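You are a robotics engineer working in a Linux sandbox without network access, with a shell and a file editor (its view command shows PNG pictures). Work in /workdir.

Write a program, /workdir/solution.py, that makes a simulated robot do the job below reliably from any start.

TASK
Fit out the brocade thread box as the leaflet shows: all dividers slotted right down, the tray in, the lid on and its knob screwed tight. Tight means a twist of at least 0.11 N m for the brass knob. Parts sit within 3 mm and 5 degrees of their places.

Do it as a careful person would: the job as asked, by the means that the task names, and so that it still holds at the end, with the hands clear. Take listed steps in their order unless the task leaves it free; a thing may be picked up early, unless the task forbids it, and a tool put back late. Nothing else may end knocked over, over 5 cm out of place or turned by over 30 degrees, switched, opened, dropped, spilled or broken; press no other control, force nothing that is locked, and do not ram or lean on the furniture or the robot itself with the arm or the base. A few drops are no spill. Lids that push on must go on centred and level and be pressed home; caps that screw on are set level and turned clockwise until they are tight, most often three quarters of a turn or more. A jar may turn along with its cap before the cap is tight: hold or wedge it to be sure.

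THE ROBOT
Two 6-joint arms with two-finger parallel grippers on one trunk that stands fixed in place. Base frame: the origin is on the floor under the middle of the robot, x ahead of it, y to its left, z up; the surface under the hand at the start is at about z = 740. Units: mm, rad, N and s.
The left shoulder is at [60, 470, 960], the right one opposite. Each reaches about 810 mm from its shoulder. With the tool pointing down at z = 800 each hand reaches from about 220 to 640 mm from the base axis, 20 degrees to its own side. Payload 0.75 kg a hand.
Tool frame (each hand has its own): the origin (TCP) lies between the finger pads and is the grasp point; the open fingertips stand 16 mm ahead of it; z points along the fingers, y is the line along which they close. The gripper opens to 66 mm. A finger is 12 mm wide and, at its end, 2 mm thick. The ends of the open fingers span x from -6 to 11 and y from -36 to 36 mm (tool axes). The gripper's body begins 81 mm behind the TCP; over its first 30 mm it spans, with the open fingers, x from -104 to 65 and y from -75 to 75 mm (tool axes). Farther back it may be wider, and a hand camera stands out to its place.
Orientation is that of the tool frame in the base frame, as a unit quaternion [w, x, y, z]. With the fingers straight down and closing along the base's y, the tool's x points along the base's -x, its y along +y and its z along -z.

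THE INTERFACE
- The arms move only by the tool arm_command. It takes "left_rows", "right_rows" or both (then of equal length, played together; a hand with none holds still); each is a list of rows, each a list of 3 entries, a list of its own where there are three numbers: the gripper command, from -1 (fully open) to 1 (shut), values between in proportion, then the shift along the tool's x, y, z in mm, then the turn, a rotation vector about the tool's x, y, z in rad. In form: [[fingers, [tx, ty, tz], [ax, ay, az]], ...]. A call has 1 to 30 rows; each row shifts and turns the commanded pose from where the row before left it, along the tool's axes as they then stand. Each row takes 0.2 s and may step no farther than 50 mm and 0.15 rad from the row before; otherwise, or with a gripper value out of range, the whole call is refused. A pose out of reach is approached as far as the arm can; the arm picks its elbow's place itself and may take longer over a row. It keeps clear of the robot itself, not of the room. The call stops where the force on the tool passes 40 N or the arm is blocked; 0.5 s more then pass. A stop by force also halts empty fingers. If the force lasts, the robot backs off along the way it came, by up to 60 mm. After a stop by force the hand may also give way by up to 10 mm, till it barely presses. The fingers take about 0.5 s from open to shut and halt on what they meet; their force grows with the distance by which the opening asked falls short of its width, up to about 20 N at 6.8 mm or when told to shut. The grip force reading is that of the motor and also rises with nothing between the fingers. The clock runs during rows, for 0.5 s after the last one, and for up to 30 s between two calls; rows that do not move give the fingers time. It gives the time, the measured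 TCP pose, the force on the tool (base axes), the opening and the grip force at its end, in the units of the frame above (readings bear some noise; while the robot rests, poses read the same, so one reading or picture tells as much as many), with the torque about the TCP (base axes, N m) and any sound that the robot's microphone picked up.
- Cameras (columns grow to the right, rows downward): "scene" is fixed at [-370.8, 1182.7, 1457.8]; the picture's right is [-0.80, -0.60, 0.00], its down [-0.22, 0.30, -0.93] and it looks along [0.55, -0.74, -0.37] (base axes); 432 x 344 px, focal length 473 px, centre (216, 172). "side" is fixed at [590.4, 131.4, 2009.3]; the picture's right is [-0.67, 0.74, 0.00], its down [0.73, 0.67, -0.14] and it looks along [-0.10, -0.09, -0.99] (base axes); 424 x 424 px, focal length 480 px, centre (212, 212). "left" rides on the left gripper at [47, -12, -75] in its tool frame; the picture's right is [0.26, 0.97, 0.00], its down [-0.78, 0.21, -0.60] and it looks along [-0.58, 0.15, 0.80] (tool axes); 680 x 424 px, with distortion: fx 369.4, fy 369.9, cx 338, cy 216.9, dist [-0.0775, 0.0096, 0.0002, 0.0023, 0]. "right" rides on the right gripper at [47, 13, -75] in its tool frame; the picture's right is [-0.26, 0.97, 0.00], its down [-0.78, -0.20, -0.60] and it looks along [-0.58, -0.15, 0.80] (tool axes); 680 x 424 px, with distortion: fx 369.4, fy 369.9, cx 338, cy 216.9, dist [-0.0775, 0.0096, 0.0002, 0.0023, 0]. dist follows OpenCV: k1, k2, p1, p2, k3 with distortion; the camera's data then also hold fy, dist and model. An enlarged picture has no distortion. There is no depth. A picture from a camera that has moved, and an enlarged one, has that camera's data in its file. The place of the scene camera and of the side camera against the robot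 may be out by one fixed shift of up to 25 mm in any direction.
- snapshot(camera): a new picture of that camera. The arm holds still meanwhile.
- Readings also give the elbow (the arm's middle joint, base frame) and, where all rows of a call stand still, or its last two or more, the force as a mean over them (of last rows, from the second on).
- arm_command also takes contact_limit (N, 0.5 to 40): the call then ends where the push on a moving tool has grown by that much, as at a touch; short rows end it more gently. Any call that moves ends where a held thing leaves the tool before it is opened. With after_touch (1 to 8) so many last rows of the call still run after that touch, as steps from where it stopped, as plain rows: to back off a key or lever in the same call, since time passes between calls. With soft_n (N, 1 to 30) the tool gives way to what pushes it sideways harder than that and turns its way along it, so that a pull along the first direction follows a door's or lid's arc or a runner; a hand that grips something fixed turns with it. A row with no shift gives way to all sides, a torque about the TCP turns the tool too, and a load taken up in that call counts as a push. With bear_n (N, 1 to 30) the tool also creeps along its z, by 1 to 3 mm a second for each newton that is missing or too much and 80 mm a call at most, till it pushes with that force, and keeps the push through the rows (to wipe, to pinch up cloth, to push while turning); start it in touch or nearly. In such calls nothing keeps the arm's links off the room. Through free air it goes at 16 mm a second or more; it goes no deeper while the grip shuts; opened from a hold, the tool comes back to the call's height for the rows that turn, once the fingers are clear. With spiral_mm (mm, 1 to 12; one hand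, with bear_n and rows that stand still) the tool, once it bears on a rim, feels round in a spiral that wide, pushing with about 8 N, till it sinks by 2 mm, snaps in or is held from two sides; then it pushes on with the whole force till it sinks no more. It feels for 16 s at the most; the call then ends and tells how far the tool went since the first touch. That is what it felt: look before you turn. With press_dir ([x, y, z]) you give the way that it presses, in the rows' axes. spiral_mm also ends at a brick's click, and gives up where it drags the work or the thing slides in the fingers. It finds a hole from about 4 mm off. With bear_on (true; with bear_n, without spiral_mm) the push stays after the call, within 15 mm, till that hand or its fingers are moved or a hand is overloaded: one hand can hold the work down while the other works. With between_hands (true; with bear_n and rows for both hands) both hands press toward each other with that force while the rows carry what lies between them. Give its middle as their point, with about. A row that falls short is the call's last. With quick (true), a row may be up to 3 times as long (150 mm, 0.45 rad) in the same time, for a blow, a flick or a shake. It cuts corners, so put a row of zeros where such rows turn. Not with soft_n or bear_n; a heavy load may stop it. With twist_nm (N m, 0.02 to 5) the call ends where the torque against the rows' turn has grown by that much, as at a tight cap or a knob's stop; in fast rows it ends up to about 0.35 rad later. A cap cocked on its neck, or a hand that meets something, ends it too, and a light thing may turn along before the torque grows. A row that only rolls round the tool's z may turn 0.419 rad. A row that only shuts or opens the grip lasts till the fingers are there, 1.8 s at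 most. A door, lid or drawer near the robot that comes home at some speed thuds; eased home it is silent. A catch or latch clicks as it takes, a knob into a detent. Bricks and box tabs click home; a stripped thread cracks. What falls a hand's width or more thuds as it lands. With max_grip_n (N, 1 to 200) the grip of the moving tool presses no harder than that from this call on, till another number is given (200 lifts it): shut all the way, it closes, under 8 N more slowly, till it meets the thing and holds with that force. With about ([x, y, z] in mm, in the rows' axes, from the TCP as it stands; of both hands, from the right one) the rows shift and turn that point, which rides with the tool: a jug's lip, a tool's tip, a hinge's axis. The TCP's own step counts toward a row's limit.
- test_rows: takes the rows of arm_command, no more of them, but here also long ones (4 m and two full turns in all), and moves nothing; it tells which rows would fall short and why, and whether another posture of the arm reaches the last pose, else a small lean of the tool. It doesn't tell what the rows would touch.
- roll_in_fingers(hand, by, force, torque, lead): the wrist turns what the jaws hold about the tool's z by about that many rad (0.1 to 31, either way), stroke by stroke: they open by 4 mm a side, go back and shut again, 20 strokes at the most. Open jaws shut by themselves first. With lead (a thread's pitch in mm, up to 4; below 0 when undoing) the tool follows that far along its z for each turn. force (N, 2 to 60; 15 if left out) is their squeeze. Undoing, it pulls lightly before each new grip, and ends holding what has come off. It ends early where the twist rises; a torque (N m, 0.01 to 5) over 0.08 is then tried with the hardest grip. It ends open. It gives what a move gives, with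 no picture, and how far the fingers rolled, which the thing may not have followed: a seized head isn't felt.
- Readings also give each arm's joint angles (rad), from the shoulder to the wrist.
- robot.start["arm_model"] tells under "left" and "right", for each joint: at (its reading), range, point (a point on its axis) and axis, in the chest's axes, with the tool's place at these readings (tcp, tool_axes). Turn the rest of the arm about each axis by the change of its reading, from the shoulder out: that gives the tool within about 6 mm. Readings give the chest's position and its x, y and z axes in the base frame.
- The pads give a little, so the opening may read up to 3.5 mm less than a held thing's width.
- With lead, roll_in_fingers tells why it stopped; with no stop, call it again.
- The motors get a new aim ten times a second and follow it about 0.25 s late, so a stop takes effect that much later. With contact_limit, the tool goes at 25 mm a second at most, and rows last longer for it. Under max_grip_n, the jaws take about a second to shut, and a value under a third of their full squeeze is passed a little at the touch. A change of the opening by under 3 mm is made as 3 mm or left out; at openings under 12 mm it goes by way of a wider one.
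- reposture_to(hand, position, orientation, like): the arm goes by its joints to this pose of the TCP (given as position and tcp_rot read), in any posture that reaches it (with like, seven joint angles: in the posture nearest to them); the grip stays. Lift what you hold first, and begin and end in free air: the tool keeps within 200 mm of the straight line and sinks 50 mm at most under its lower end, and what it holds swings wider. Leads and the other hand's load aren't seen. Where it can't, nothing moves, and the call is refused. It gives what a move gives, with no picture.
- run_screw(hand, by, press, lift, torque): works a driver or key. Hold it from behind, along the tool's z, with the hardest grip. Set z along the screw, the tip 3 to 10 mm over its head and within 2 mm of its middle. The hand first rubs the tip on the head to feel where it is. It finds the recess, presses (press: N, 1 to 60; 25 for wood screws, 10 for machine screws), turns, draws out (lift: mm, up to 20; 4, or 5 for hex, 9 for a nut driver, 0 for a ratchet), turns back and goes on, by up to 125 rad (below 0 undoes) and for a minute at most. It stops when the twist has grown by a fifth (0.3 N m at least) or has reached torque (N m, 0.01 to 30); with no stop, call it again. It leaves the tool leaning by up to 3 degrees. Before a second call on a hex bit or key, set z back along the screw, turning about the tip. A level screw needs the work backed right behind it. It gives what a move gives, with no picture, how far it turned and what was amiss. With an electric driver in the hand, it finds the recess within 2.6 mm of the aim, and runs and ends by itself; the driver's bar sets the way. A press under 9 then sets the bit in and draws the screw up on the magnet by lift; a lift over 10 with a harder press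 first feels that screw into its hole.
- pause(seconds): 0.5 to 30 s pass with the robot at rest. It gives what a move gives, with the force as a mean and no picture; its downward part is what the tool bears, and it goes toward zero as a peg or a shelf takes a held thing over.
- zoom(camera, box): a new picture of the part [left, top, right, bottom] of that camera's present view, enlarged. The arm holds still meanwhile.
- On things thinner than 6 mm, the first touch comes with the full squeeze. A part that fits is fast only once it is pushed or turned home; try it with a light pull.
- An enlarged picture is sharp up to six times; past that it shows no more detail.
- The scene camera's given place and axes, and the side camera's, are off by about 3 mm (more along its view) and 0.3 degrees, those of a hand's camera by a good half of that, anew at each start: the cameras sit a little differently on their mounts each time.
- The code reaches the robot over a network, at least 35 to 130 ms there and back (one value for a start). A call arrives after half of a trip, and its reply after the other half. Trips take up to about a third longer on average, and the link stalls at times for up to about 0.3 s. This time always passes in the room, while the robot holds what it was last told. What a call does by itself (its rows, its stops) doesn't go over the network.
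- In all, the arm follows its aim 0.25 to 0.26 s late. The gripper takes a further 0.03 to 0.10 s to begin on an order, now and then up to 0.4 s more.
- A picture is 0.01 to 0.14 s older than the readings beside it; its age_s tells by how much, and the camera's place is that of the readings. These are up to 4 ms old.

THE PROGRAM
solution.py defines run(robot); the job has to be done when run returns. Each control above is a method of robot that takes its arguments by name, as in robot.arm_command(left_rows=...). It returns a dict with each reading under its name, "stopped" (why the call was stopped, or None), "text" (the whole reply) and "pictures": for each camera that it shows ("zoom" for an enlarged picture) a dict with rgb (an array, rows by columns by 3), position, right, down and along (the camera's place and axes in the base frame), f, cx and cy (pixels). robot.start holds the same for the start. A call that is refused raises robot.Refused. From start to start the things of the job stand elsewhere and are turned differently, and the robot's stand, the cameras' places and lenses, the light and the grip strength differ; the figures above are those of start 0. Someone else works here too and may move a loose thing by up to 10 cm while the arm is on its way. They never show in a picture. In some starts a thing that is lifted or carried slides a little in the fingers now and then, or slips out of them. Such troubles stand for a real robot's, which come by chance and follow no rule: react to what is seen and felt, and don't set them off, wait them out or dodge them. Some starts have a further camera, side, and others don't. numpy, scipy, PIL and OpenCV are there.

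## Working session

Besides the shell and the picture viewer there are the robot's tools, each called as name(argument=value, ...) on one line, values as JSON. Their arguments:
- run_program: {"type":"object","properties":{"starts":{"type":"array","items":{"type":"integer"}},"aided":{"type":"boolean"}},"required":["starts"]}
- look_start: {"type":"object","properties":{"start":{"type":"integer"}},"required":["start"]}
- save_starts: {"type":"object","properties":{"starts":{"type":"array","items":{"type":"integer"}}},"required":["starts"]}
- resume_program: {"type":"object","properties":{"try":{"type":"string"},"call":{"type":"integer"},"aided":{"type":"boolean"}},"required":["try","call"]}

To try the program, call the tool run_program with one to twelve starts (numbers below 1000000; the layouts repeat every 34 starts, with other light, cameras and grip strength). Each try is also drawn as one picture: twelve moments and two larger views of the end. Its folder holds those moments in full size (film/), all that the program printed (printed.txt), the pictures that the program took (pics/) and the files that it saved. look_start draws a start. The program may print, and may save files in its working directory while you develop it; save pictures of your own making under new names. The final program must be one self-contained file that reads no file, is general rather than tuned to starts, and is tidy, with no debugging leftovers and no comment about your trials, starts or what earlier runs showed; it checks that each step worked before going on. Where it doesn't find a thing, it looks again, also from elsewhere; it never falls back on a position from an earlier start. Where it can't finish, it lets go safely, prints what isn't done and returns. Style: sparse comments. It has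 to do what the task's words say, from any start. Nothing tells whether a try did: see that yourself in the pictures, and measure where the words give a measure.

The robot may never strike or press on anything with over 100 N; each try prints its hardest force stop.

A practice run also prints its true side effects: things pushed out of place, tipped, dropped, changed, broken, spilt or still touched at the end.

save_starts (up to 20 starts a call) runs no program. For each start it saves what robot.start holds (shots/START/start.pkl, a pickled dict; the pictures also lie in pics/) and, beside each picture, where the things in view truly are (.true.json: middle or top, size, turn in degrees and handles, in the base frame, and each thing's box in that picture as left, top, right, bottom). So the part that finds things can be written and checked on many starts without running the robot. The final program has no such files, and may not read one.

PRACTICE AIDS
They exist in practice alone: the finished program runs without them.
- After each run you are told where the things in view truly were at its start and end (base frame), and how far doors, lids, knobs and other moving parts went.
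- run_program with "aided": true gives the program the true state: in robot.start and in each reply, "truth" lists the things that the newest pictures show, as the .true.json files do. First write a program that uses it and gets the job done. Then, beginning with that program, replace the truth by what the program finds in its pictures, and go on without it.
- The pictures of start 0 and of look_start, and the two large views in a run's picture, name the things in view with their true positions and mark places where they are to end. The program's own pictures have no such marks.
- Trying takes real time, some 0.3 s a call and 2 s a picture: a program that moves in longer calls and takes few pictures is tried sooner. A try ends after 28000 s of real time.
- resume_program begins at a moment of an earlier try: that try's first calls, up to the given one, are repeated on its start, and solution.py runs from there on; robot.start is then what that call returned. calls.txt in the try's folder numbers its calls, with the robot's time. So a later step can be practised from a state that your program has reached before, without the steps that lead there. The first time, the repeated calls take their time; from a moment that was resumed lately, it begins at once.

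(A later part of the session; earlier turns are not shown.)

```bash
cd /workdir && cat src/a_*.py src/b_*.py
```

```text
"""Fits out the brocade thread box: dividers, tray, lid and knob, in the leaflet's order."""
from copy import copy
from functools import cache
from itertools import islice, product

import cv2
import numpy as np
from scipy.optimize import least_squares, linear_sum_assignment
from scipy.spatial.transform import Rotation

UP = np.array([0., 0., 1.])
HANDS = ('left', 'right')


# ---------------------------------------------------------------- geometry

def unit(v):
    v = np.asarray(v, float)
    return v / np.maximum(np.linalg.norm(v, axis=-1, keepdims=True), 1e-9)


def wrap(angle, period=2 * np.pi):
    return (angle + period / 2) % period - period / 2


def rot(v):
    return cv2.Rodrigues(np.asarray(v, float))[0]


def rotvec(R):
    return Rotation.from_matrix(R).as_rotvec()


def square(axes):
    """The rotation whose columns are nearest to these three axes."""
    u, _, v = np.linalg.svd(np.array(axes, float).T)
    return u @ v


def pose(p=(0, 0, 0), R=None):
    T = np.eye(4)
    T[:3, 3] = p
    if R is not None:
        T[:3, :3] = R
    return T


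def shifted(T, shifts):
    poses = np.tile(T, (len(shifts), 1, 1))
    poses[:, :3, 3] += shifts
    return poses


def about(point, turn):
    return pose(point, rot(turn)) @ pose(-np.asarray(point, float))


def turned(p, yaw):
    return pose(p, rot([0, 0, yaw]))


def inv(T):
    return pose(-T[:3, :3].T @ T[:3, 3], T[:3, :3].T)


def apply(T, P):
    return np.asarray(P, float) @ T[:3, :3].T + T[:3, 3]


def yaw_of(T):
    return np.arctan2(T[1, 0], T[0, 0])


def nudge(T, d):
    """T shifted by d[:3] and turned by d[3:], both in its own axes."""
    return T @ pose(d[:3], rot(d[3:]))


def offset(A, B):
    """The d for which nudge(A, d) is B."""
    D = inv(A) @ B
    return np.r_[D[:3, 3], rotvec(D[:3, :3])]


def raised(T, dz):
    return pose((0, 0, dz)) @ T


def backed(T, distance):
    return T @ pose((0, 0, -distance))


def between(A, B, s):
    R = A[:3, :3]
    return pose(A[:3, 3] + s * (B[:3, 3] - A[:3, 3]), R @ rot(s * rotvec(R.T @ B[:3, :3])))


def pointing(yaw, lean=0., tip=0.):
    """Tool axes for fingers that point down and lean toward yaw; tip leans them along their closing line."""
    return rot([0, 0, yaw]) @ np.diag([-1., 1., -1.]) @ rot([0, -lean, 0]) @ rot([tip, 0, 0])


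def spread(mm, deg):
    """Covariance of a pose from its standard deviations."""
    return np.diag(np.r_[np.ones(3) * mm, np.radians(np.ones(3) * deg)] ** 2)


def carried(cov, M):
    """The covariance of T @ M, given that of T."""
    A = np.zeros((6, 6))
    A[:3, :3] = A[3:, 3:] = M[:3, :3].T
    A[:3, 3:] = M[:3, :3].T @ np.cross(np.eye(3), M[:3, 3]).T
    return A @ cov @ A.T


# ---------------------------------------------------------------- the parts

BOX = np.array([200., 140., 78.])
WALL, FLOOR, LEDGE, LINER = 5., 4., 44., 5.
TRAY = np.array([188., 128., 26.])
TRAY_WALL, TRAY_FLOOR, SPINE_TOP = 3., 3., 25.
CARD, SLOT, MOUTH, CORNER = 3., 3.8, 2.5, 4.
LID, PLUG, STUD = np.array([206., 146., 10.]), 6., 10.
KNOB, NECK = (26., 18.), 6.
RAIL, RAILS_AT, RACK_SLOTS = (12., 320., 12.), (-38., 38.), np.arange(-140., 141., 40.)
LONG_AT, CROSS_AT = (-21.5, 21.5), (-47., 0., 47.)
BRIGHT = unit([1, 1, 1])
HUES = {'long': unit([1, -.7, -.3]), 'cross': unit([-1, .6, .4]), 'low': unit([.7, .3, -1]), 'tray': unit([-1, 0, 1]),
        'knob': unit([.8, .2, -1])}


class Shape:
    """Edges of a part as points, each with the two faces that meet there, and the blocks that hide them."""

    def __init__(self, hue=None, creases=.5, dark=False):
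        self.hue, self.creases, self.dark, self.rows, self.blocks = hue, creases, dark, [], []

    def edge(self, a, b, n1, n2, convex=True, key=None, step=4., weight=1., tinted=True):
        a, b, n1, n2 = (np.array(v, float) for v in (a, b, n1, n2))
        t = unit(b - a)
        into = unit(np.cross(n1, t))
        into *= np.sign(into @ n2) * (-1 if convex else 1)
        n = max(1, int(np.linalg.norm(b - a) / step + .47))
        key = np.zeros(3) if key is None else key
        hue = self.hue if tinted and self.hue is not None else np.zeros(3)
        for s in (np.arange(n) + .5) / n:
            self.rows.append(np.r_[a + s * (b - a), t, n1, n2, into, key, hue, weight])

    def ring(self, hx, hy, z, n1, outward, **more):
        for sx, sy in ((1, 0), (-1, 0), (0, 1), (0, -1)):
            c, d = np.array([sx * hx, sy * hy, z]), np.array([abs(sy) * hx, abs(sx) * hy, 0])
            self.edge(c - d, c + d, n1, (sx * outward, sy * outward, 0), **more)

    def posts(self, hx, hy, z0, z1, convex=True, **more):
        s = 1 if convex else -1
        for sx in (-1, 1):
            for sy in (-1, 1):
                self.edge((sx * hx, sy * hy, z0), (sx * hx, sy * hy, z1), (s * sx, 0, 0), (0, s * sy, 0), convex, **more)

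    def drum(self, r, z0, z1, weight=1., sides=24):
        ring = [rot([0, 0, 2 * np.pi * i / sides])[:, 0] for i in range(sides)]
        for a, b, c in zip(ring, ring[1:] + ring[:1], ring[2:] + ring[:2]):
            self.edge(r * a + z1 * UP, r * b + z1 * UP, UP, unit(a + b), weight=weight)
            self.edge(r * a + z0 * UP, r * b + z0 * UP, -UP, unit(a + b), weight=weight / 2)
            self.edge(r * b + z0 * UP, r * b + z1 * UP, unit(a + b), unit(b + c), step=2., weight=weight)
        self.block((-.7 * r, -.7 * r, z0), (.7 * r, .7 * r, z1))

    def block(self, lo, hi):
        self.blocks.append(np.sort([lo, hi], axis=0))

    def shell(self, size, wall, floor):
        hx, hy, h = size[0] / 2, size[1] / 2, size[2]
        self.block((-hx, -hy, 0), (hx, hy, floor))
        for s in (-1, 1):
            self.block((s * hx, -hy, 0), (s * (hx - wall), hy, h))
            self.block((-hx, s * hy, 0), (hx, s * (hy - wall), h))

    def card(self, length, z0, z1, slots, depth, corner):
        """An upright card along x; slots are cut from above if depth > 0, else from below."""
        h = length / 2

        def side(z, d):
            line = [(-h + corner, z)]
            for x in slots if d else ():
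                m = np.sign(d) * MOUTH
                line += [(x - SLOT / 2 - MOUTH, z), (x - SLOT / 2, z - m), (x - SLOT / 2, z - d),
                         (x + SLOT / 2, z - d), (x + SLOT / 2, z - m), (x + SLOT / 2 + MOUTH, z)]
            return line + [(h - corner, z)]
        loop = (side(z0, min(depth, 0)) + [(h, z0 + corner), (h, z1 - corner)]
                + side(z1, max(depth, 0))[::-1] + [(-h, z1 - corner), (-h, z0 + corner)])
        for (xa, za), (xb, zb) in zip(loop, loop[1:] + loop[:1]):
            if np.hypot(xb - xa, zb - za) < 4.5:
                continue
            n = unit([zb - za, 0, xa - xb])
            for s in (-1, 1):
                y = s * CARD / 2
                self.edge((xa, y, za), (xb, y, zb), n, (0, s, 0), key=BRIGHT if n[2] > .9 else None,
                          step=4. if abs(n[2]) > .9 else 2.5)
        self.block((-h, -CARD / 2, z0), (h, CARD / 2, z1))

    def done(self):
        r = np.array(self.rows)
        self.points, self.tangents, self.n1, self.n2, self.into, self.keys, self.hues = np.split(r[:, :21], 7, axis=1)
        self.weights = r[:, 21]
        self.blocks = np.array(self.blocks, float)
        lo, hi = self.points.min(0), self.points.max(0)
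        self.corners = np.array([(x, y, z) for x in (lo[0], hi[0]) for y in (lo[1], hi[1]) for z in (lo[2], hi[2])])
        self.middle = (lo + hi) / 2
        return self


def box_shape():
    s = Shape()
    hx, hy, h = BOX[0] / 2, BOX[1] / 2, BOX[2]
    ix, iy = hx - WALL, hy - WALL
    s.ring(hx, hy, h, UP, 1, key=BRIGHT, step=5.)
    s.ring(ix, iy, h, UP, -1, key=BRIGHT, step=5.)
    s.ring(hx, hy, 0, -UP, 1, step=10., weight=.5)
    s.posts(hx, hy, 0, h, step=8.)
    s.shell(BOX, WALL, FLOOR)
    for e in (-1, 1):
        x = e * (ix - LINER)
        cuts = (-iy - SLOT / 2,) + LONG_AT + (iy + SLOT / 2,)
        for a, b in zip(cuts, cuts[1:]):
            s.edge((x, a + 5, LEDGE), (x, b - 5, LEDGE), UP, (-e, 0, 0), key=BRIGHT, step=6.)
            s.edge((e * ix, a + 5, LEDGE), (e * ix, b - 5, LEDGE), UP, (-e, 0, 0), False, key=BRIGHT, step=6.)
            s.block((x, a + SLOT / 2, 0), (e * ix, b - SLOT / 2, LEDGE))
        for y in LONG_AT:
            for d in (-1, 1):
                s.edge((x, y + d * SLOT / 2, FLOOR + 6), (x, y + d * SLOT / 2, LEDGE - 4), (-e, 0, 0), (0, -d, 0), step=5.)
    return s.done()


def tray_shape():
    s = Shape(HUES['tray'])
    hx, hy, h = TRAY[0] / 2, TRAY[1] / 2, TRAY[2]
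    s.ring(hx, hy, h, UP, 1, key=BRIGHT, step=5.)
    s.ring(hx - TRAY_WALL, hy - TRAY_WALL, h, UP, -1, key=BRIGHT, step=5.)
    s.ring(hx - TRAY_WALL, hy - TRAY_WALL, TRAY_FLOOR, UP, -1, convex=False, key=BRIGHT, step=8., weight=.7)
    s.ring(hx, hy, 0, -UP, 1, step=8., weight=.7, tinted=False)
    s.posts(hx, hy, 0, h, tinted=False)
    s.shell(TRAY, TRAY_WALL, TRAY_FLOOR)
    s.card(TRAY[0] - 2 * TRAY_WALL, TRAY_FLOOR, SPINE_TOP, CROSS_AT, 11., CORNER)
    return s.done()


def lid_shape():
    s = Shape(-BRIGHT, creases=0., dark=True)
    hx, hy = LID[:2] / 2 - .2
    s.ring(hx, hy, LID[2], UP, 1, step=5.)
    s.ring(hx, hy, PLUG, -UP, 1, step=5., weight=.3)
    s.block((-hx, -hy, PLUG), (hx, hy, LID[2]))
    return s.done()


def knob_shape():
    s = Shape(HUES['knob'], creases=0.)
    s.drum(KNOB[0] / 2 + .3, NECK, KNOB[1] - 1.7)
    return s.done()


def rack_shape():
    s = Shape(-BRIGHT)
    ends = np.r_[-RAIL[1] / 2, np.repeat(RACK_SLOTS, 2) + np.tile([-2, 2], len(RACK_SLOTS)), RAIL[1] / 2]
    w, h = RAIL[0] / 2, RAIL[2]
    for x, (a, b) in product(RAILS_AT, ends.reshape(-1, 2)):
        for e, y in ((-1, a), (1, b)):
            s.edge((x + e * w, a, h), (x + e * w, b, h), UP, (e, 0, 0), key=BRIGHT, step=7.)
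            s.edge((x + e * w, a, 0), (x + e * w, b, 0), -UP, (e, 0, 0), step=12., weight=.4)
            if abs(y) == RAIL[1] / 2:
                s.edge((x - w, y, h), (x + w, y, h), UP, (0, e, 0), key=BRIGHT, step=2.)
        s.block((x - w, a, 0), (x + w, b, h))
    return s.done()


def fingers_shape():
    """The outline of the open fingertips as their own hand's camera sees it, in the tool's frame."""
    s = Shape(-BRIGHT)
    for e in (-1, 1):
        s.edge((8, 33 * e, 15.85), (0, 33 * e, 15.9), (0, -e, 0), UP, step=.7)
        s.edge((8.65, 35 * e, 14), (15.45, 50 * e, -20), (1, 0, .3), (-.5, e, .5), step=2.4)
    s.block((-6, -36, 0), (-5, -35, 1))
    return s.done()


def divider_shape(kind):
    s = Shape(HUES[kind])
    length, height, slots, depth = DIVIDERS[kind]
    s.card(length, 0., height, slots, depth, CORNER)
    return s.done()


DIVIDERS = {'long': (189., 40., CROSS_AT, 20.), 'cross': (129., 40., LONG_AT, -20.), 'low': (121., 22., (0.,), -11.)}
SHAPES = {'fingers': fingers_shape(), 'box': box_shape(), 'tray': tray_shape(), 'lid': lid_shape(), 'knob': knob_shape(),
          'rack': rack_shape(), **{kind: divider_shape(kind) for kind in DIVIDERS}}

# The solid parts of a hand that holds something thin, in the tool's frame.
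GRIPPER = np.array([[(-9, -9, -8), (11, 9, 17)], [(-16, -22, -40), (20, 22, -8)], [(-22, -35, -60), (24, 35, -40)],
                    [(-28, -45, -81), (30, 45, -60)], [(-104, -75, -220), (65, 75, -81)]], float)
```

```bash
cd /workdir && cat src/c_*.py
```

```text
# ---------------------------------------------------------------- vision

# What the left hand's fingers cover of its own camera's view, at unit distance; the right hand is its mirror image.
OPEN_FINGERS = ([(-1.1, -.28), (-.29, -.35), (-.28, -.2), (-.74, .7), (-1.1, .7)],
                [(.3, -.19), (1.1, .2), (1.1, .7), (.4, .7), (.25, -.08)])
SHUT_FINGERS = ([(.02, -.26), (-.62, -.14), (-.78, .3), (-1., .7), (1.1, .7), (.86, .1), (.48, .03)],)


class View:
    """A picture with its camera's pose T; hidden marks the pixels that the hand's own fingers cover."""

    def __init__(self, pic):
        self.rgb = np.asarray(pic['rgb'], np.float32)
        self.h, self.w = self.rgb.shape[:2]
        self.f = np.array([pic['f'], pic.get('fy', pic['f'])], float)
        self.c = np.array([pic['cx'], pic['cy']], float) - .5
        self.dist = np.array(pic.get('dist', np.zeros(5)), float)
        self.T = pose(pic['position'], square([pic['right'], pic['down'], pic['along']]))
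        self.hidden = np.zeros((self.h, self.w), np.uint8)
        self.smooth = cv2.GaussianBlur(self.rgb, (0, 0), .7)
        self.light = np.percentile(self.rgb[::4, ::4].mean(2), 85)
        self.maps = {}

    def hide_fingers(self, hand, opening):
        for outline in (OPEN_FINGERS if opening > 8 else ()) + (SHUT_FINGERS if opening < 60 else ()):
            corners = np.array(outline) * [100 if hand == 'left' else -100, 100]
            cv2.fillPoly(self.hidden, [np.int32(self.pixels(np.c_[corners, np.full(len(corners), 100.)]))], 1)

    def pixels(self, C):
        """Pixels of points given in the camera's frame."""
        n = np.clip(C[..., :2] / np.maximum(C[..., 2:], 1.), -1.8, 1.8)
        if self.dist.any():
            k1, k2, p1, p2, k3 = self.dist
            x, y = n[..., 0], n[..., 1]
            r = x * x + y * y
            n = np.stack([x * k + 2 * p1 * x * y + p2 * (r + 2 * x * x), y * k + p1 * (r + 2 * y * y) + 2 * p2 * x * y], -1)
        return n * self.f + self.c

    def project(self, P):
        return self.pixels(apply(inv(self.T), P))

    def on_plane(self, uv, z):
        K = np.array([[self.f[0], 0, self.c[0]], [0, self.f[1], self.c[1]], [0, 0, 1]])
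        n = cv2.undistortPoints(np.asarray(uv, float).reshape(-1, 1, 2), K, self.dist)[:, 0]
        d = np.c_[n, np.ones(len(n))] @ self.T[:3, :3].T
        return self.T[:3, 3] + d * ((z - self.T[2, 3]) / np.minimum(d[:, 2:], -1e-3))

    def clear(self, uv, margin=3):
        x, y = np.round(uv[..., 0]).astype(int), np.round(uv[..., 1]).astype(int)
        ok = (x >= margin) & (x < self.w - margin) & (y >= margin) & (y < self.h - margin)
        return ok & (self.hidden[np.clip(y, 0, self.h - 1), np.clip(x, 0, self.w - 1)] == 0)


def blocked(eye, P, blocks, slack=.4):
    """Which of the points P lie behind one of the blocks, seen from eye."""
    d = eye - P
    d = np.where(np.abs(d) < 1e-9, 1e-9, d)[:, None]
    a, b = (blocks[:, 0] + slack - P[:, None]) / d, (blocks[:, 1] - slack - P[:, None]) / d
    near, far = np.minimum(a, b).max(2), np.maximum(a, b).min(2)
    return ((near < far) & (far > 0) & (near < 1)).any(1)


def showing(shape, eye):
    """Which of a shape's edge points show from an eye in its frame, and how squarely their two faces look at it."""
    look = unit(eye - shape.points)
    c1, c2 = (shape.n1 * look).sum(1), (shape.n2 * look).sum(1)
    ok = (np.maximum(c1, c2) > 0) & (np.abs((shape.tangents * look).sum(1)) < .97)
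    if not shape.creases:
        ok &= np.minimum(c1, c2) <= 0
    return ok & ~blocked(eye, shape.points, shape.blocks), c1, c2


class Edges:
    """The edge points of a shape at pose T that a view should show; others are (blocks, pose) that may hide them."""

    def __init__(self, view, shape, T, others=()):
        ok, c1, c2 = showing(shape, apply(inv(T), view.T[:3, 3]))
        M = inv(view.T) @ T
        C = apply(M, shape.points)
        ok &= (C[:, 2] > 20) & view.clear(view.pixels(C))
        for blocks, U in others:
            ok &= ~blocked(apply(inv(U), view.T[:3, 3]), apply(inv(U) @ T, shape.points), blocks)
        P, c1, c2 = shape.points[ok], c1[ok], c2[ok]
        self.view, self.points, self.weights, self.dark = view, P, shape.weights[ok], shape.dark

        def px(Q):
            return view.pixels(apply(M, Q))
        self.uv = px(P)
        self.along = unit(px(P + .1 * shape.tangents[ok]) - self.uv)
        normal = self.along[:, ::-1] * [1, -1]
        # Normals point toward the first face if it shows, else toward the part.
        toward = np.where((c1 > 0)[:, None], shape.into[ok], -shape.n1[ok])
        self.normal = normal * np.where((normal * (px(P + .1 * toward) - self.uv)).sum(1) < 0, -1, 1)[:, None]
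        crease = (c1 > 0) & (c2 > 0)
        self.keys = np.where(crease[:, None], shape.keys[ok], shape.hues[ok])
        self.weights = self.weights * np.where(crease & ~shape.keys[ok].any(1), shape.creases, 1.)
        moves = [np.broadcast_to(e, P.shape) for e in np.eye(3)] + [np.cross(e, P) for e in np.eye(3)]
        self.J = np.stack([((px(P + 1e-3 * m) - self.uv) * self.normal).sum(1) * 1e3 for m in moves], 1)

    def profiles(self, reach):
        """Edge strength along each normal, -reach to reach pixels: on a scale up to 1, and as plain slope."""
        steps = np.arange(-reach - 1, reach + 2)
        at = (self.uv[:, None] + steps[:, None] * self.normal[:, None]).astype(np.float32)
        line = 0
        for k in (-3, -1.5, 0, 1.5, 3):
            m = at + (k * self.along[:, None]).astype(np.float32)
            line = line + cv2.remap(self.view.smooth, m[..., 0], m[..., 1], cv2.INTER_LINEAR, borderMode=cv2.BORDER_REPLICATE) / 5
        slope = line[:, 2:] - line[:, :-2]
        g = slope / (line[:, 1:-1] + 25)
        size = np.linalg.norm(g, axis=2)
        lean = (g * self.keys[:, None]).sum(2)
        size = np.where(self.keys.any(1)[:, None], np.clip(4 * lean, 0, size), size)
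        size *= self.view.clear(at[:, 1:-1], 1)
        strength = size ** 2 / (size ** 2 + .12 ** 2)
        if self.dark:
            # A glint or the pattern on a dark part has more dark beyond it; its outline has not.
            gray = np.pad(line.mean(2), ((0, 0), (3, 0)), 'edge')
            beyond = np.minimum(np.minimum(gray[:, :-5], gray[:, 1:-4]), gray[:, 2:-3])
            strength *= np.clip(beyond / self.view.light * 3 - .8, 0, 1)
        return strength, np.linalg.norm(slope, axis=2) * (size > .06)


class Fit:
    def __init__(self, T, cov, score=0., count=0, shown=0):
        self.T, self.cov, self.score, self.count, self.shown = T, cov, score, count, shown

    def good(self, score=.5, count=40):
        return self.score >= score and self.count >= count


def peaks(slope):
    """Local maxima of the profiles, with their fractional offsets."""
    a, b, c = slope[:, :-2], slope[:, 1:-1], slope[:, 2:]
    top = (b > a) & (b >= c) & (b > 0)
    fraction = np.clip(.5 * (a - c) / np.minimum(a - 2 * b + c, -1e-6), -.5, .5)
    return np.pad(top, ((0, 0), (1, 1))), np.pad(fraction, ((0, 0), (1, 1)))


def vote(sets, centre, cov, rng):
    """The pose step, drawn from about centre, that puts most edge points on edges."""
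    J = np.vstack([e.J for e in sets])
    w = np.concatenate([e.weights for e in sets])
    reach = int(np.clip(np.percentile(np.abs(J @ centre) + 3 * np.sqrt(((J @ cov) * J).sum(1)), 90), 5, 70))
    got = [e.profiles(reach) for e in sets]
    marks = np.pad(np.vstack([s * peaks(p)[0] for s, p in got]), ((0, 0), (12, 12)))
    rows, info = np.arange(len(J)), np.linalg.inv(cov)
    mean, now = centre, cov
    for _ in range(9):
        blur = float(np.clip(.35 * np.median(np.sqrt(((J @ now) * J).sum(1))), .9, 5))
        field = marks.copy()
        for k in range(1, int(2.5 * blur) + 1):
            near = np.exp(-.5 * (k / blur) ** 2) * marks
            field[:, k:] = np.maximum(field[:, k:], near[:, :-k])
            field[:, :-k] = np.maximum(field[:, :-k], near[:, k:])
        D = mean + rng.standard_normal((700, 6)) @ np.linalg.cholesky(now).T
        at = np.clip(np.rint(D @ J.T).astype(int) + reach + 12, 0, field.shape[1] - 1)
        score = field[rows, at] @ w / w.sum() - .002 * (((D - centre) @ info) * (D - centre)).sum(1)
        best = D[np.argsort(-score)[:35]]
        mean, now = best.mean(0), 1.3 * np.cov(best.T) + .05 * now
    return mean


def fit(views, shape, T0, cov, others=(), tries=2):
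    """Fits a shape's pose to the views, given that it lies at T0 with that covariance."""
    rng = np.random.default_rng(0)
    best, info = Fit(T0, cov), np.linalg.inv(cov)

    def edges(T):
        sets = [Edges(v, shape, T, others) for v in views]
        return [e for e in sets if len(e.uv)]
    for _ in range(tries):
        T = T0
        for scale in (1., .15):
            sets = edges(T)
            if sum(len(e.uv) for e in sets) < 12:
                return best
            T = nudge(T, vote(sets, np.zeros(6), cov * scale, rng))
        result = None
        for gate in (3., 2., 1.5, 1.2, 1.2):
            sets = edges(T)
            if not sets:
                break
            J = np.vstack([e.J for e in sets])
            w = np.concatenate([e.weights for e in sets])
            strength, slope = (np.vstack(x) for x in zip(*[e.profiles(5) for e in sets]))
            top, frac = peaks(slope)
            where = np.arange(-5, 6) + frac
            scale = np.concatenate([np.full(len(e.uv), np.clip(e.view.f[0] / 900, 1, 1.6)) for e in sets])[:, None]
            merit = top * strength * np.exp(-.5 * (where / (gate * scale)) ** 2)
            rows, k = np.arange(len(J)), merit.argmax(1)
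            miss, merit = where[rows, k], merit[rows, k]
            W = w * merit / 1.5 ** 2
            H = (J.T * W) @ J + info
            T = nudge(T, np.linalg.solve(H, J.T @ (W * miss) + info @ offset(T, T0)))
            result = Fit(T, np.linalg.inv(H), float(w @ merit / w.sum()), int((merit > .3).sum()), len(merit))
        if result and result.score > best.score:
            best = result
        if best.score > .75:
            break
    return best


def edge_maps(view, slack):
    """Edge strength in eight directions, widened by slack pixels."""
    if slack not in view.maps:
        log = np.log(view.smooth + 25)
        gx, gy = cv2.Sobel(log, -1, 1, 0) / 4, cv2.Sobel(log, -1, 0, 1) / 4
        full = np.sqrt((gx * gx + gy * gy).sum(2)) + 1e-6
        maps = []
        for a in np.arange(8) * np.pi / 8:
            g = np.linalg.norm(gx * np.float32(np.cos(a)) + gy * np.float32(np.sin(a)), axis=2)
            m = (g * g / (g * g + .15 ** 2) * (g > .95 * full) * (view.hidden == 0)).astype(np.float32)
            m = cv2.dilate(cv2.blur(m, (3, 3)), np.ones((slack, slack), np.uint8))
            m = cv2.GaussianBlur(m, (0, 0), slack / 3)
            maps.append(m - .7 * cv2.blur(m, (8 * slack, 8 * slack)))
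        view.maps[slack] = np.array(maps)
    return view.maps[slack]


def sweep(view, shape, spots, turns, slack, lie=np.eye(4)):
    """The poses, among the spots and turns, at which the shape's edges best meet the picture's; best first."""
    spots = spots[view.clear(view.project(spots + shape.middle), -60)]
    tiles = np.floor(spots[:, :2] / 130) @ [1, 100]
    maps, found = edge_maps(view, slack), []
    for tile, turn in product(np.unique(tiles), turns):
        shifts = spots[tiles == tile]
        T = turned(shifts.mean(0), turn) @ lie
        keep = np.flatnonzero(showing(shape, apply(inv(T), view.T[:3, 3]))[0])
        keep = keep[::max(1, len(keep) // 80)]
        P, w = apply(T, shape.points[keep]), shape.weights[keep]
        d = view.project(P + shape.tangents[keep] @ T[:3, :3].T) - view.project(P)
        way = np.rint(np.arctan2(d[:, 0], -d[:, 1]) * 8 / np.pi).astype(int) % 8
        uv = view.project(P + (shifts - shifts.mean(0))[:, None])
        x, y = np.clip(np.rint(uv), 0, [view.w - 1, view.h - 1]).astype(int).transpose(2, 0, 1)
        score = (maps[way, y, x] * view.clear(uv)) @ w / w.sum()
        found += [(score[i], shifts[i], turn) for i in np.argsort(-score)[:40 // len(turns) + 1]]
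    poses = []
    for _, p, turn in sorted(found, key=lambda f: -f[0]):
        if all(np.linalg.norm(p - T[:3, 3]) > 18 or abs(wrap(turn - yaw_of(T), np.pi)) > .2 for T in poses):
            poses.append(turned(p, turn))
            yield poses[-1] @ lie


def tint(view, shape, T):
    """How a shape at T differs from the ground around it, as the logarithm of the ratio of their colours."""
    rng = np.random.default_rng(0)
    blocks = shape.blocks[rng.integers(len(shape.blocks), size=300)]
    inner = blocks[:, 0] + (blocks[:, 1] - blocks[:, 0]) * rng.uniform(.15, .85, (300, 3))
    around = unit(rng.normal(size=(300, 3)) * [1, 1, 0]) * (np.abs(shape.corners[0, :2]).max() + rng.uniform(15, 60, (300, 1)))
    colours = []
    for P in (inner, around):
        uv = view.project(apply(T, P))
        x, y = np.rint(uv[view.clear(uv)]).astype(int).T
        if len(x) < 30:
            return np.zeros(3)
        colours.append(np.log(view.smooth[y, x] + 8))
    bright = colours[1].sum(1) >= np.percentile(colours[1].sum(1), 50)
    return np.median(colours[0], axis=0) - np.median(colours[1][bright], axis=0)


def speckle(view, p, radius):
    """How finely the brightness varies within a level disc about p."""
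    disc = np.array([(x, y, 0) for x, y in product(np.linspace(-1, 1, 31), repeat=2) if x * x + y * y < 1])
    uv = view.project(p + radius * disc)
    x, y = np.clip(np.rint(uv), 0, [view.w - 1, view.h - 1]).astype(int).T
    gray = view.smooth.mean(2)
    even = cv2.medianBlur(gray.astype(np.uint8), 2 * int(np.ptp(uv, axis=0).max() / 8 + 1) + 1).astype(float)
    return np.median((np.abs(gray - even) / (even + 25))[y, x])


def slotted(view, kind, T):
    """How much a divider at T differs in colour from its own face where its slots should be."""
    _, height, slots, depth = DIVIDERS[kind]
    P = np.array([(x, 0, height * (depth > 0) - depth * s) for x in slots for s in np.linspace(.3, .8, 6)])
    uv = view.project(apply(T, [P, P + (8, 0, 0), P - (8, 0, 0)]))
    x, y = np.clip(np.rint(uv), 0, [view.w - 1, view.h - 1]).astype(int).transpose(2, 0, 1)
    slot, *beside = np.log(view.smooth[y, x] + 8)
    return np.linalg.norm(slot - beside, axis=2).min(0).mean()
```

```bash
cd /workdir && cat src/d_*.py
```

```text
# ---------------------------------------------------------------- the arms

JOINTS = [0, 1, 3, 4, 5, 6]
FRICTION = np.array([3, 15, -10, 5, 6, 3]) * 1e-3
REACH, HAND, OPEN, WRIST, TOUCH = 597., 200., 66., 2.8, 6.
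# Likely size of the unknowns: six joint offsets, four joints' bend under weight, the camera's shift and turn.
ERRORS = np.r_[np.radians([.7, .7, .9, 2., 1.3, 3.5, .4, .4, .4, .4]), .4, .4, .4, np.radians([.2, .2, .2])]


class Trouble(Exception):
    """A step didn't work."""


class Lost(Trouble):
    """A part isn't where it was thought to be."""


class Slipped(Lost):
    """A part has left the fingers."""


class Arm:
    """Poses are true ones: the readings corrected by the errors that calibration finds."""

    def __init__(self, robot, name):
        start, model = robot.start, robot.start['arm_model'][name]
        chest = pose(start['chest position'], square(start['chest axes']))
        self.robot, self.name = robot, name
        self.side = 1 if name == 'left' else -1
        self.zero, self.limits = (np.array(model[k], float)[JOINTS] for k in ('at', 'range'))
        self.points = apply(chest, np.array(model['point'])[JOINTS])
        self.axes = unit(np.array(model['axis'])[JOINTS] @ chest[:3, :3].T)
        self.shoulder = self.points[1]
        self.home = chest @ pose(model['tcp'], square(model['tool_axes']))
        self.errors = np.zeros(len(ERRORS))
        self.q, self.goal, self.aim = self.zero, self.zero, self.home
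        self.droop = np.zeros(6)
        self.width, self.load, self.mate, self.gentle = OPEN, None, None, False
        self.read(start)
        self.lens = View(start['pictures'][name])
        self.mount = inv(self.chain(self.q)[0]) @ self.lens.T

    def chain(self, q):
        """The tool's pose as it would be read at these joint angles, and its Jacobian."""
        R, p, J = np.eye(3), np.zeros(3), np.zeros((6, 6))
        for i, (point, axis) in enumerate(zip(self.points, self.axes)):
            J[i, :3], J[i, 3:] = R @ point + p, R @ axis
            R = R @ rot(axis * (q[i] - self.zero[i]))
            p = J[i, :3] - R @ point
        T = pose(p, R) @ self.home
        J[:, :3] = np.cross(J[:, 3:], T[:3, 3] - J[:, :3])
        return T, J.T

    def solve(self, T, q):
        for _ in range(40):
            F, J = self.chain(q)
            miss = np.r_[T[:3, 3] - F[:3, 3], HAND * rotvec(T[:3, :3] @ F[:3, :3].T)]
            if np.abs(miss).max() < .01:
                return q
            J[3:] *= HAND
            step = np.linalg.solve(J.T @ J + 4 * np.eye(6), J.T @ miss)
            q = q + step * min(1, .4 / np.abs(step).max())
        return None

    def bend(self, q, errors=None):
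        errors = self.errors if errors is None else errors
        return errors[:6] + np.r_[0, errors[6:10] * self.chain(q)[1][2, 1:5] / [500, 300, 200, 200], 0]

    def tool(self, q=None, errors=None):
        q = self.q if q is None else q
        return self.chain(q + self.bend(q, errors))[0]

    @property
    def T(self):
        return self.tool()

    def camera(self, q, errors=None):
        return nudge(self.tool(q, errors) @ self.mount, (self.errors if errors is None else errors)[10:])

    def stretch(self, T):
        """How far the wrist is from the shoulder, plus what the shoulder's limit costs when the wrist is low."""
        out = T[..., :3, 3] - HAND * T[..., :3, 2] - self.shoulder
        return np.linalg.norm(out, axis=-1) + np.clip(3 - out[..., 2] / 4.2, 0, 30)

    def wrist_bend(self, T):
        """The angle between forearm and tool; the wrist works badly when it is nearly straight."""
        out = T[..., :3, 3] - HAND * T[..., :3, 2] - self.shoulder
        way = unit(out)
        along = np.minimum(np.linalg.norm(out, axis=-1, keepdims=True) / (REACH + 9), 1)
        forearm = along * way - np.sqrt(1 - along ** 2) * unit(UP - way * way[..., 2:])
        return np.arccos(np.clip((forearm * T[..., :3, 2]).sum(-1), -1, 1))

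    def strain(self, T, lift):
        """How ill it suits the arm to be at these poses and as much above them; infinite where it can't."""
        far = np.maximum(self.stretch(T), self.stretch(raised(T, lift)))
        out = T[..., :2, 3] - self.shoulder[:2]
        twist = np.degrees(np.abs(wrap(np.arctan2(-T[..., 0, 1], T[..., 1, 1]) - np.arctan2(out[..., 1], out[..., 0]))))
        bend = self.wrist_bend(T)
        cost = np.maximum(far - 555, 0) ** 2 / 80 + twist / 16 + 25 * np.maximum(.7 - bend, 0)
        return np.where((far < REACH - 2) & (twist < 125) & (bend > .42), cost, np.inf)

    def unease(self, T):
        """The strain at poses in which the hand leans far, with what leaning across the arm's plane adds."""
        across = unit(np.cross(UP, T[..., :3, 3] - self.shoulder))
        awry = (T[..., :3, 2] * across).sum(-1) ** 2 + (1 + T[..., 2, 2]) ** 2 + np.maximum(.9 - self.wrist_bend(T), 0)
        return self.strain(T, 0) + 40 * awry

    def joints(self, T, near=None):
        """The joint readings at which the tool is at T, or None."""
        if self.stretch(T) > REACH + 6:
            return None
        if near is None:
            out = T[:3, 3] - HAND * T[:3, 2] - self.shoulder
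            way = np.arctan2(out[1], out[0])
            near = np.array([-self.side * way, .4, 1.2, 0, 1.3, self.side * wrap(np.arctan2(-T[0, 1], T[1, 1]) - way)])
        q = self.solve(T, near)
        if q is None:
            return None
        q = q - self.bend(q - self.bend(q))
        q[5] = wrap(q[5])
        fine = (q > self.limits[:, 0] + .01).all() and (q < self.limits[:, 1] - .01).all()
        return q if fine and q[2] > .2 and q[4] > .3 and abs(q[3]) < 1.9 else None

    def can(self, *poses):
        return all(self.joints(T) is not None for T in poses)

    def drawn_in(self, T, margin=8.):
        """T, moved level toward the shoulder as far as is needed to reach it."""
        inward = unit((self.shoulder - T[:3, 3] + HAND * T[:3, 2]) * [1, 1, 0])
        for _ in range(4):
            T = pose(inward * max(self.stretch(T) - REACH + margin, 0)) @ T
        return T

    def read(self, reply):
        w, x, y, z = reply[self.name + '_tcp_rot']
        T = pose(reply[self.name + '_position'], Rotation.from_quat([x, y, z, w]).as_matrix())
        coarse = np.array(reply[self.name + '_joint angles'], float)[JOINTS]
        q = self.solve(T, coarse)
        self.q = coarse if q is None else q
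        self.opening, self.force = reply[self.name + '_opening'], np.array(reply[self.name + '_force'])
        self.twist = reply[self.name + '_ft_torque'][2]

    def rebase(self):
        """Takes the present pose as the commanded one, after a call that the robot has cut short or steered itself."""
        self.goal, self.aim = self.q, self.chain(self.q)[0]

    def rows(self, rows, **options):
        grip = 1 - 2 * self.width / OPEN
        rows = [[grip, np.asarray(d[:3], float).tolist(), np.asarray(d[3:], float).tolist()] for d in rows]
        reply = self.robot.arm_command(**{self.name + '_rows': rows}, **options)
        self.read(reply)
        if self.load and not self.holds(self.load):
            self.load = None
            self.rebase()
            raise Slipped(f'a part slipped out of the {self.name} hand')
        return reply

    def holds(self, width):
        return -min(.65 * width, 3.6) < self.opening - width < 2

    def follow(self, path, **options):
        """Runs through these joint readings, one a row. Returns why it was stopped, if it was."""
        poses = [self.aim]
        for q in path:
            A, B = poses[-1], self.chain(q - self.droop)[0]
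            d = offset(A, B)
            n = int(max(np.linalg.norm(d[:3]) / 49, np.linalg.norm(d[3:]) / .148)) + 1
            poses += [between(A, B, (i + 1) / n) for i in range(n)]
        rows = [offset(A, B) for A, B in zip(poses, poses[1:])]
        self.goal, self.aim = path[-1], poses[-1]
        for i in range(0, len(rows), 30):
            stopped = self.rows(rows[i:i + 30], **options)['stopped']
            if stopped:
                self.rebase()
                return stopped
        return None

    def travel(self, *poses):
        """Goes through free air, by the joints, by way of these poses."""
        path = [self.goal]
        for T in poses:
            a, b = path[-1], self.joints(T)
            if b is None:
                raise Trouble(f'the {self.name} arm has no posture for a pose')
            marks = [self.chain(a + s * (b - a))[0] for s in np.linspace(0, 1, 9)]
            steps = np.array([offset(A, B) for A, B in zip(marks, marks[1:])])
            shift, turn = np.linalg.norm(steps.reshape(-1, 2, 3), axis=2).max(0)
            n = int(8 * max(shift / 32, turn / .11)) + 2
            s = np.arange(1, n + 1) / n
            path += [a + t * (b - a) for t in s - np.sin(2 * np.pi * s) / 20]
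        stopped = self.follow(path[1:] + path[-1:])
        if stopped:
            raise Trouble(f'the {self.name} arm was stopped: {stopped}')

    def line(self, T, pace):
        A = self.tool(self.goal)
        d = offset(A, T)
        n = int(max(np.linalg.norm(d[:3]), 200 * np.linalg.norm(d[3:])) / pace) + 1
        path = [self.goal]
        for i in range(n):
            path.append(self.joints(between(A, T, (i + 1) / n), path[-1]))
            if path[-1] is None:
                raise Trouble(f'a pose is beyond the reach of the {self.name} arm')
        return path[1:]

    def glide(self, T, pace=10., shake=1., rest=8, **options):
        """Goes straight to T. A tremble about as large as the joints' friction keeps them from lagging."""
        path = self.line(T, pace)
        sizes = np.r_[np.full(len(path), shake), np.linspace(1.2, .7, rest) * shake]
        path += path[-1:] * rest
        sizes *= (-1) ** (np.arange(len(sizes))[::-1] // 2)
        path = [q + FRICTION * size for q, size in zip(path, sizes)] + path[-1:]
        return self.follow(path, **options)

    def settle(self, T, pace=10., within=(1., 1., 2., .5, .5, .5), tries=3, frame=None):
        """Glides to T and learns how far the joints droop there, till the frame is within so many mm and degrees.

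        Returns False if the hand has come down on something."""
        frame = pose(T[:3, 3]) if frame is None else frame
        for i in range(tries):
            if self.glide(T, pace, 1.2) or self.force[2] > TOUCH:
                return False
            miss = offset(frame, self.T @ inv(T) @ frame)
            good = (np.abs(np.r_[miss[:3], np.degrees(miss[3:])]) < within).all()
            log('   settle', i, showd(miss), self.force)  #dev
            self.droop = self.droop + (self.q - self.goal) * (.25 if good else (.75, .5, .35)[min(i, 2)])
            if good:
                break
        return True

    def rub(self, force, shift=(0, 0, 0), rows=8, **options):
        """Bears straight down with that force while the tool is shifted."""
        R = self.aim[:3, :3]
        self.rows([np.r_[R.T @ shift / rows, 0, 0, 0]] * rows, bear_n=force, press_dir=(-R[2]).tolist(), **options)
        self.rebase()

    def roll(self, angle, rate=.4, sink=0., **options):
        """Turns the tool about its own axis, clockwise for fingers that point down. Returns why it was stopped."""
        n = int(abs(angle) / rate) + 1
        stopped = self.rows([[0, 0, sink / n, 0, 0, angle / n]] * n, **options)['stopped']
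        self.goal, self.aim = self.goal - np.eye(6)[5] * self.side * angle, nudge(self.aim, [0, 0, sink, 0, 0, angle])
        if stopped or 'bear_n' in options:
            self.rebase()
        return stopped

    def wind(self, angle):
        """Rolls the wrist to that angle from its middle."""
        self.roll(self.side * self.goal[5] + angle)

    def grip(self, width, gentle=False):
        options = {'max_grip_n': 5 if gentle else 200} if gentle != self.gentle else {}
        self.width, self.load, self.gentle = width, None, gentle
        self.rows([np.zeros(6)], **options)

    def look(self, points=None):
        """A picture from this hand once it has come to rest, enlarged about the points if there are any."""
        reply = self.robot.pause(seconds=.6)
        for arm in (self, self.mate):
            arm.read(reply)
        if points is None:
            return self.view(self.robot.snapshot(camera=self.name))
        uv = self.lens.pixels(apply(inv(self.camera(self.q)), points))
        size = np.array([self.lens.w, self.lens.h])
        half = size / 2 * np.clip(((uv.max(0) - uv.min(0) + 30) / size).max(), .2, 1)
        middle = np.clip((uv.max(0) + uv.min(0)) / 2, half, size - half)
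        return self.view(self.robot.zoom(camera=self.name, box=np.r_[middle - half, middle + half].tolist()))

    def view(self, reply):
        view = View(next(iter(reply['pictures'].values())))
        view.q, view.T, view.other = self.q, self.camera(self.q), self.mate.T
        view.hide_fingers(self.name, self.opening)
        return view

    def find_mount(self, views):
        """Learns from the fingertips in its pictures how the camera truly sits on the hand."""
        views = [copy(v) for v in views]
        for v in views:
            v.T, v.hidden = self.mount, np.zeros_like(v.hidden)
        found = fit(views, SHAPES['fingers'], pose(), carried(spread(2., .17), inv(self.mount)), tries=3)
        if found.good(.5):
            self.mount = inv(found.T) @ self.mount

    def viewpoint(self, target, azimuth, elevation, distance, roll=0.):
        """The tool pose from which the camera sees the target between the fingertips; azimuth is that of the sight line."""
        R = pointing(azimuth, np.radians(67) - elevation) @ rot([self.side * .12, 0, 0])
        ray = rot([0, 0, azimuth]) @ [np.cos(elevation), 0, -np.sin(elevation)]
        R = rot(ray * roll) @ R
        return pose(target - distance * ray - R @ self.mount[:3, 3], R)

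    def bearing(self, p):
        return np.arctan2(p[1] - self.shoulder[1], p[0] - self.shoulder[0])
```

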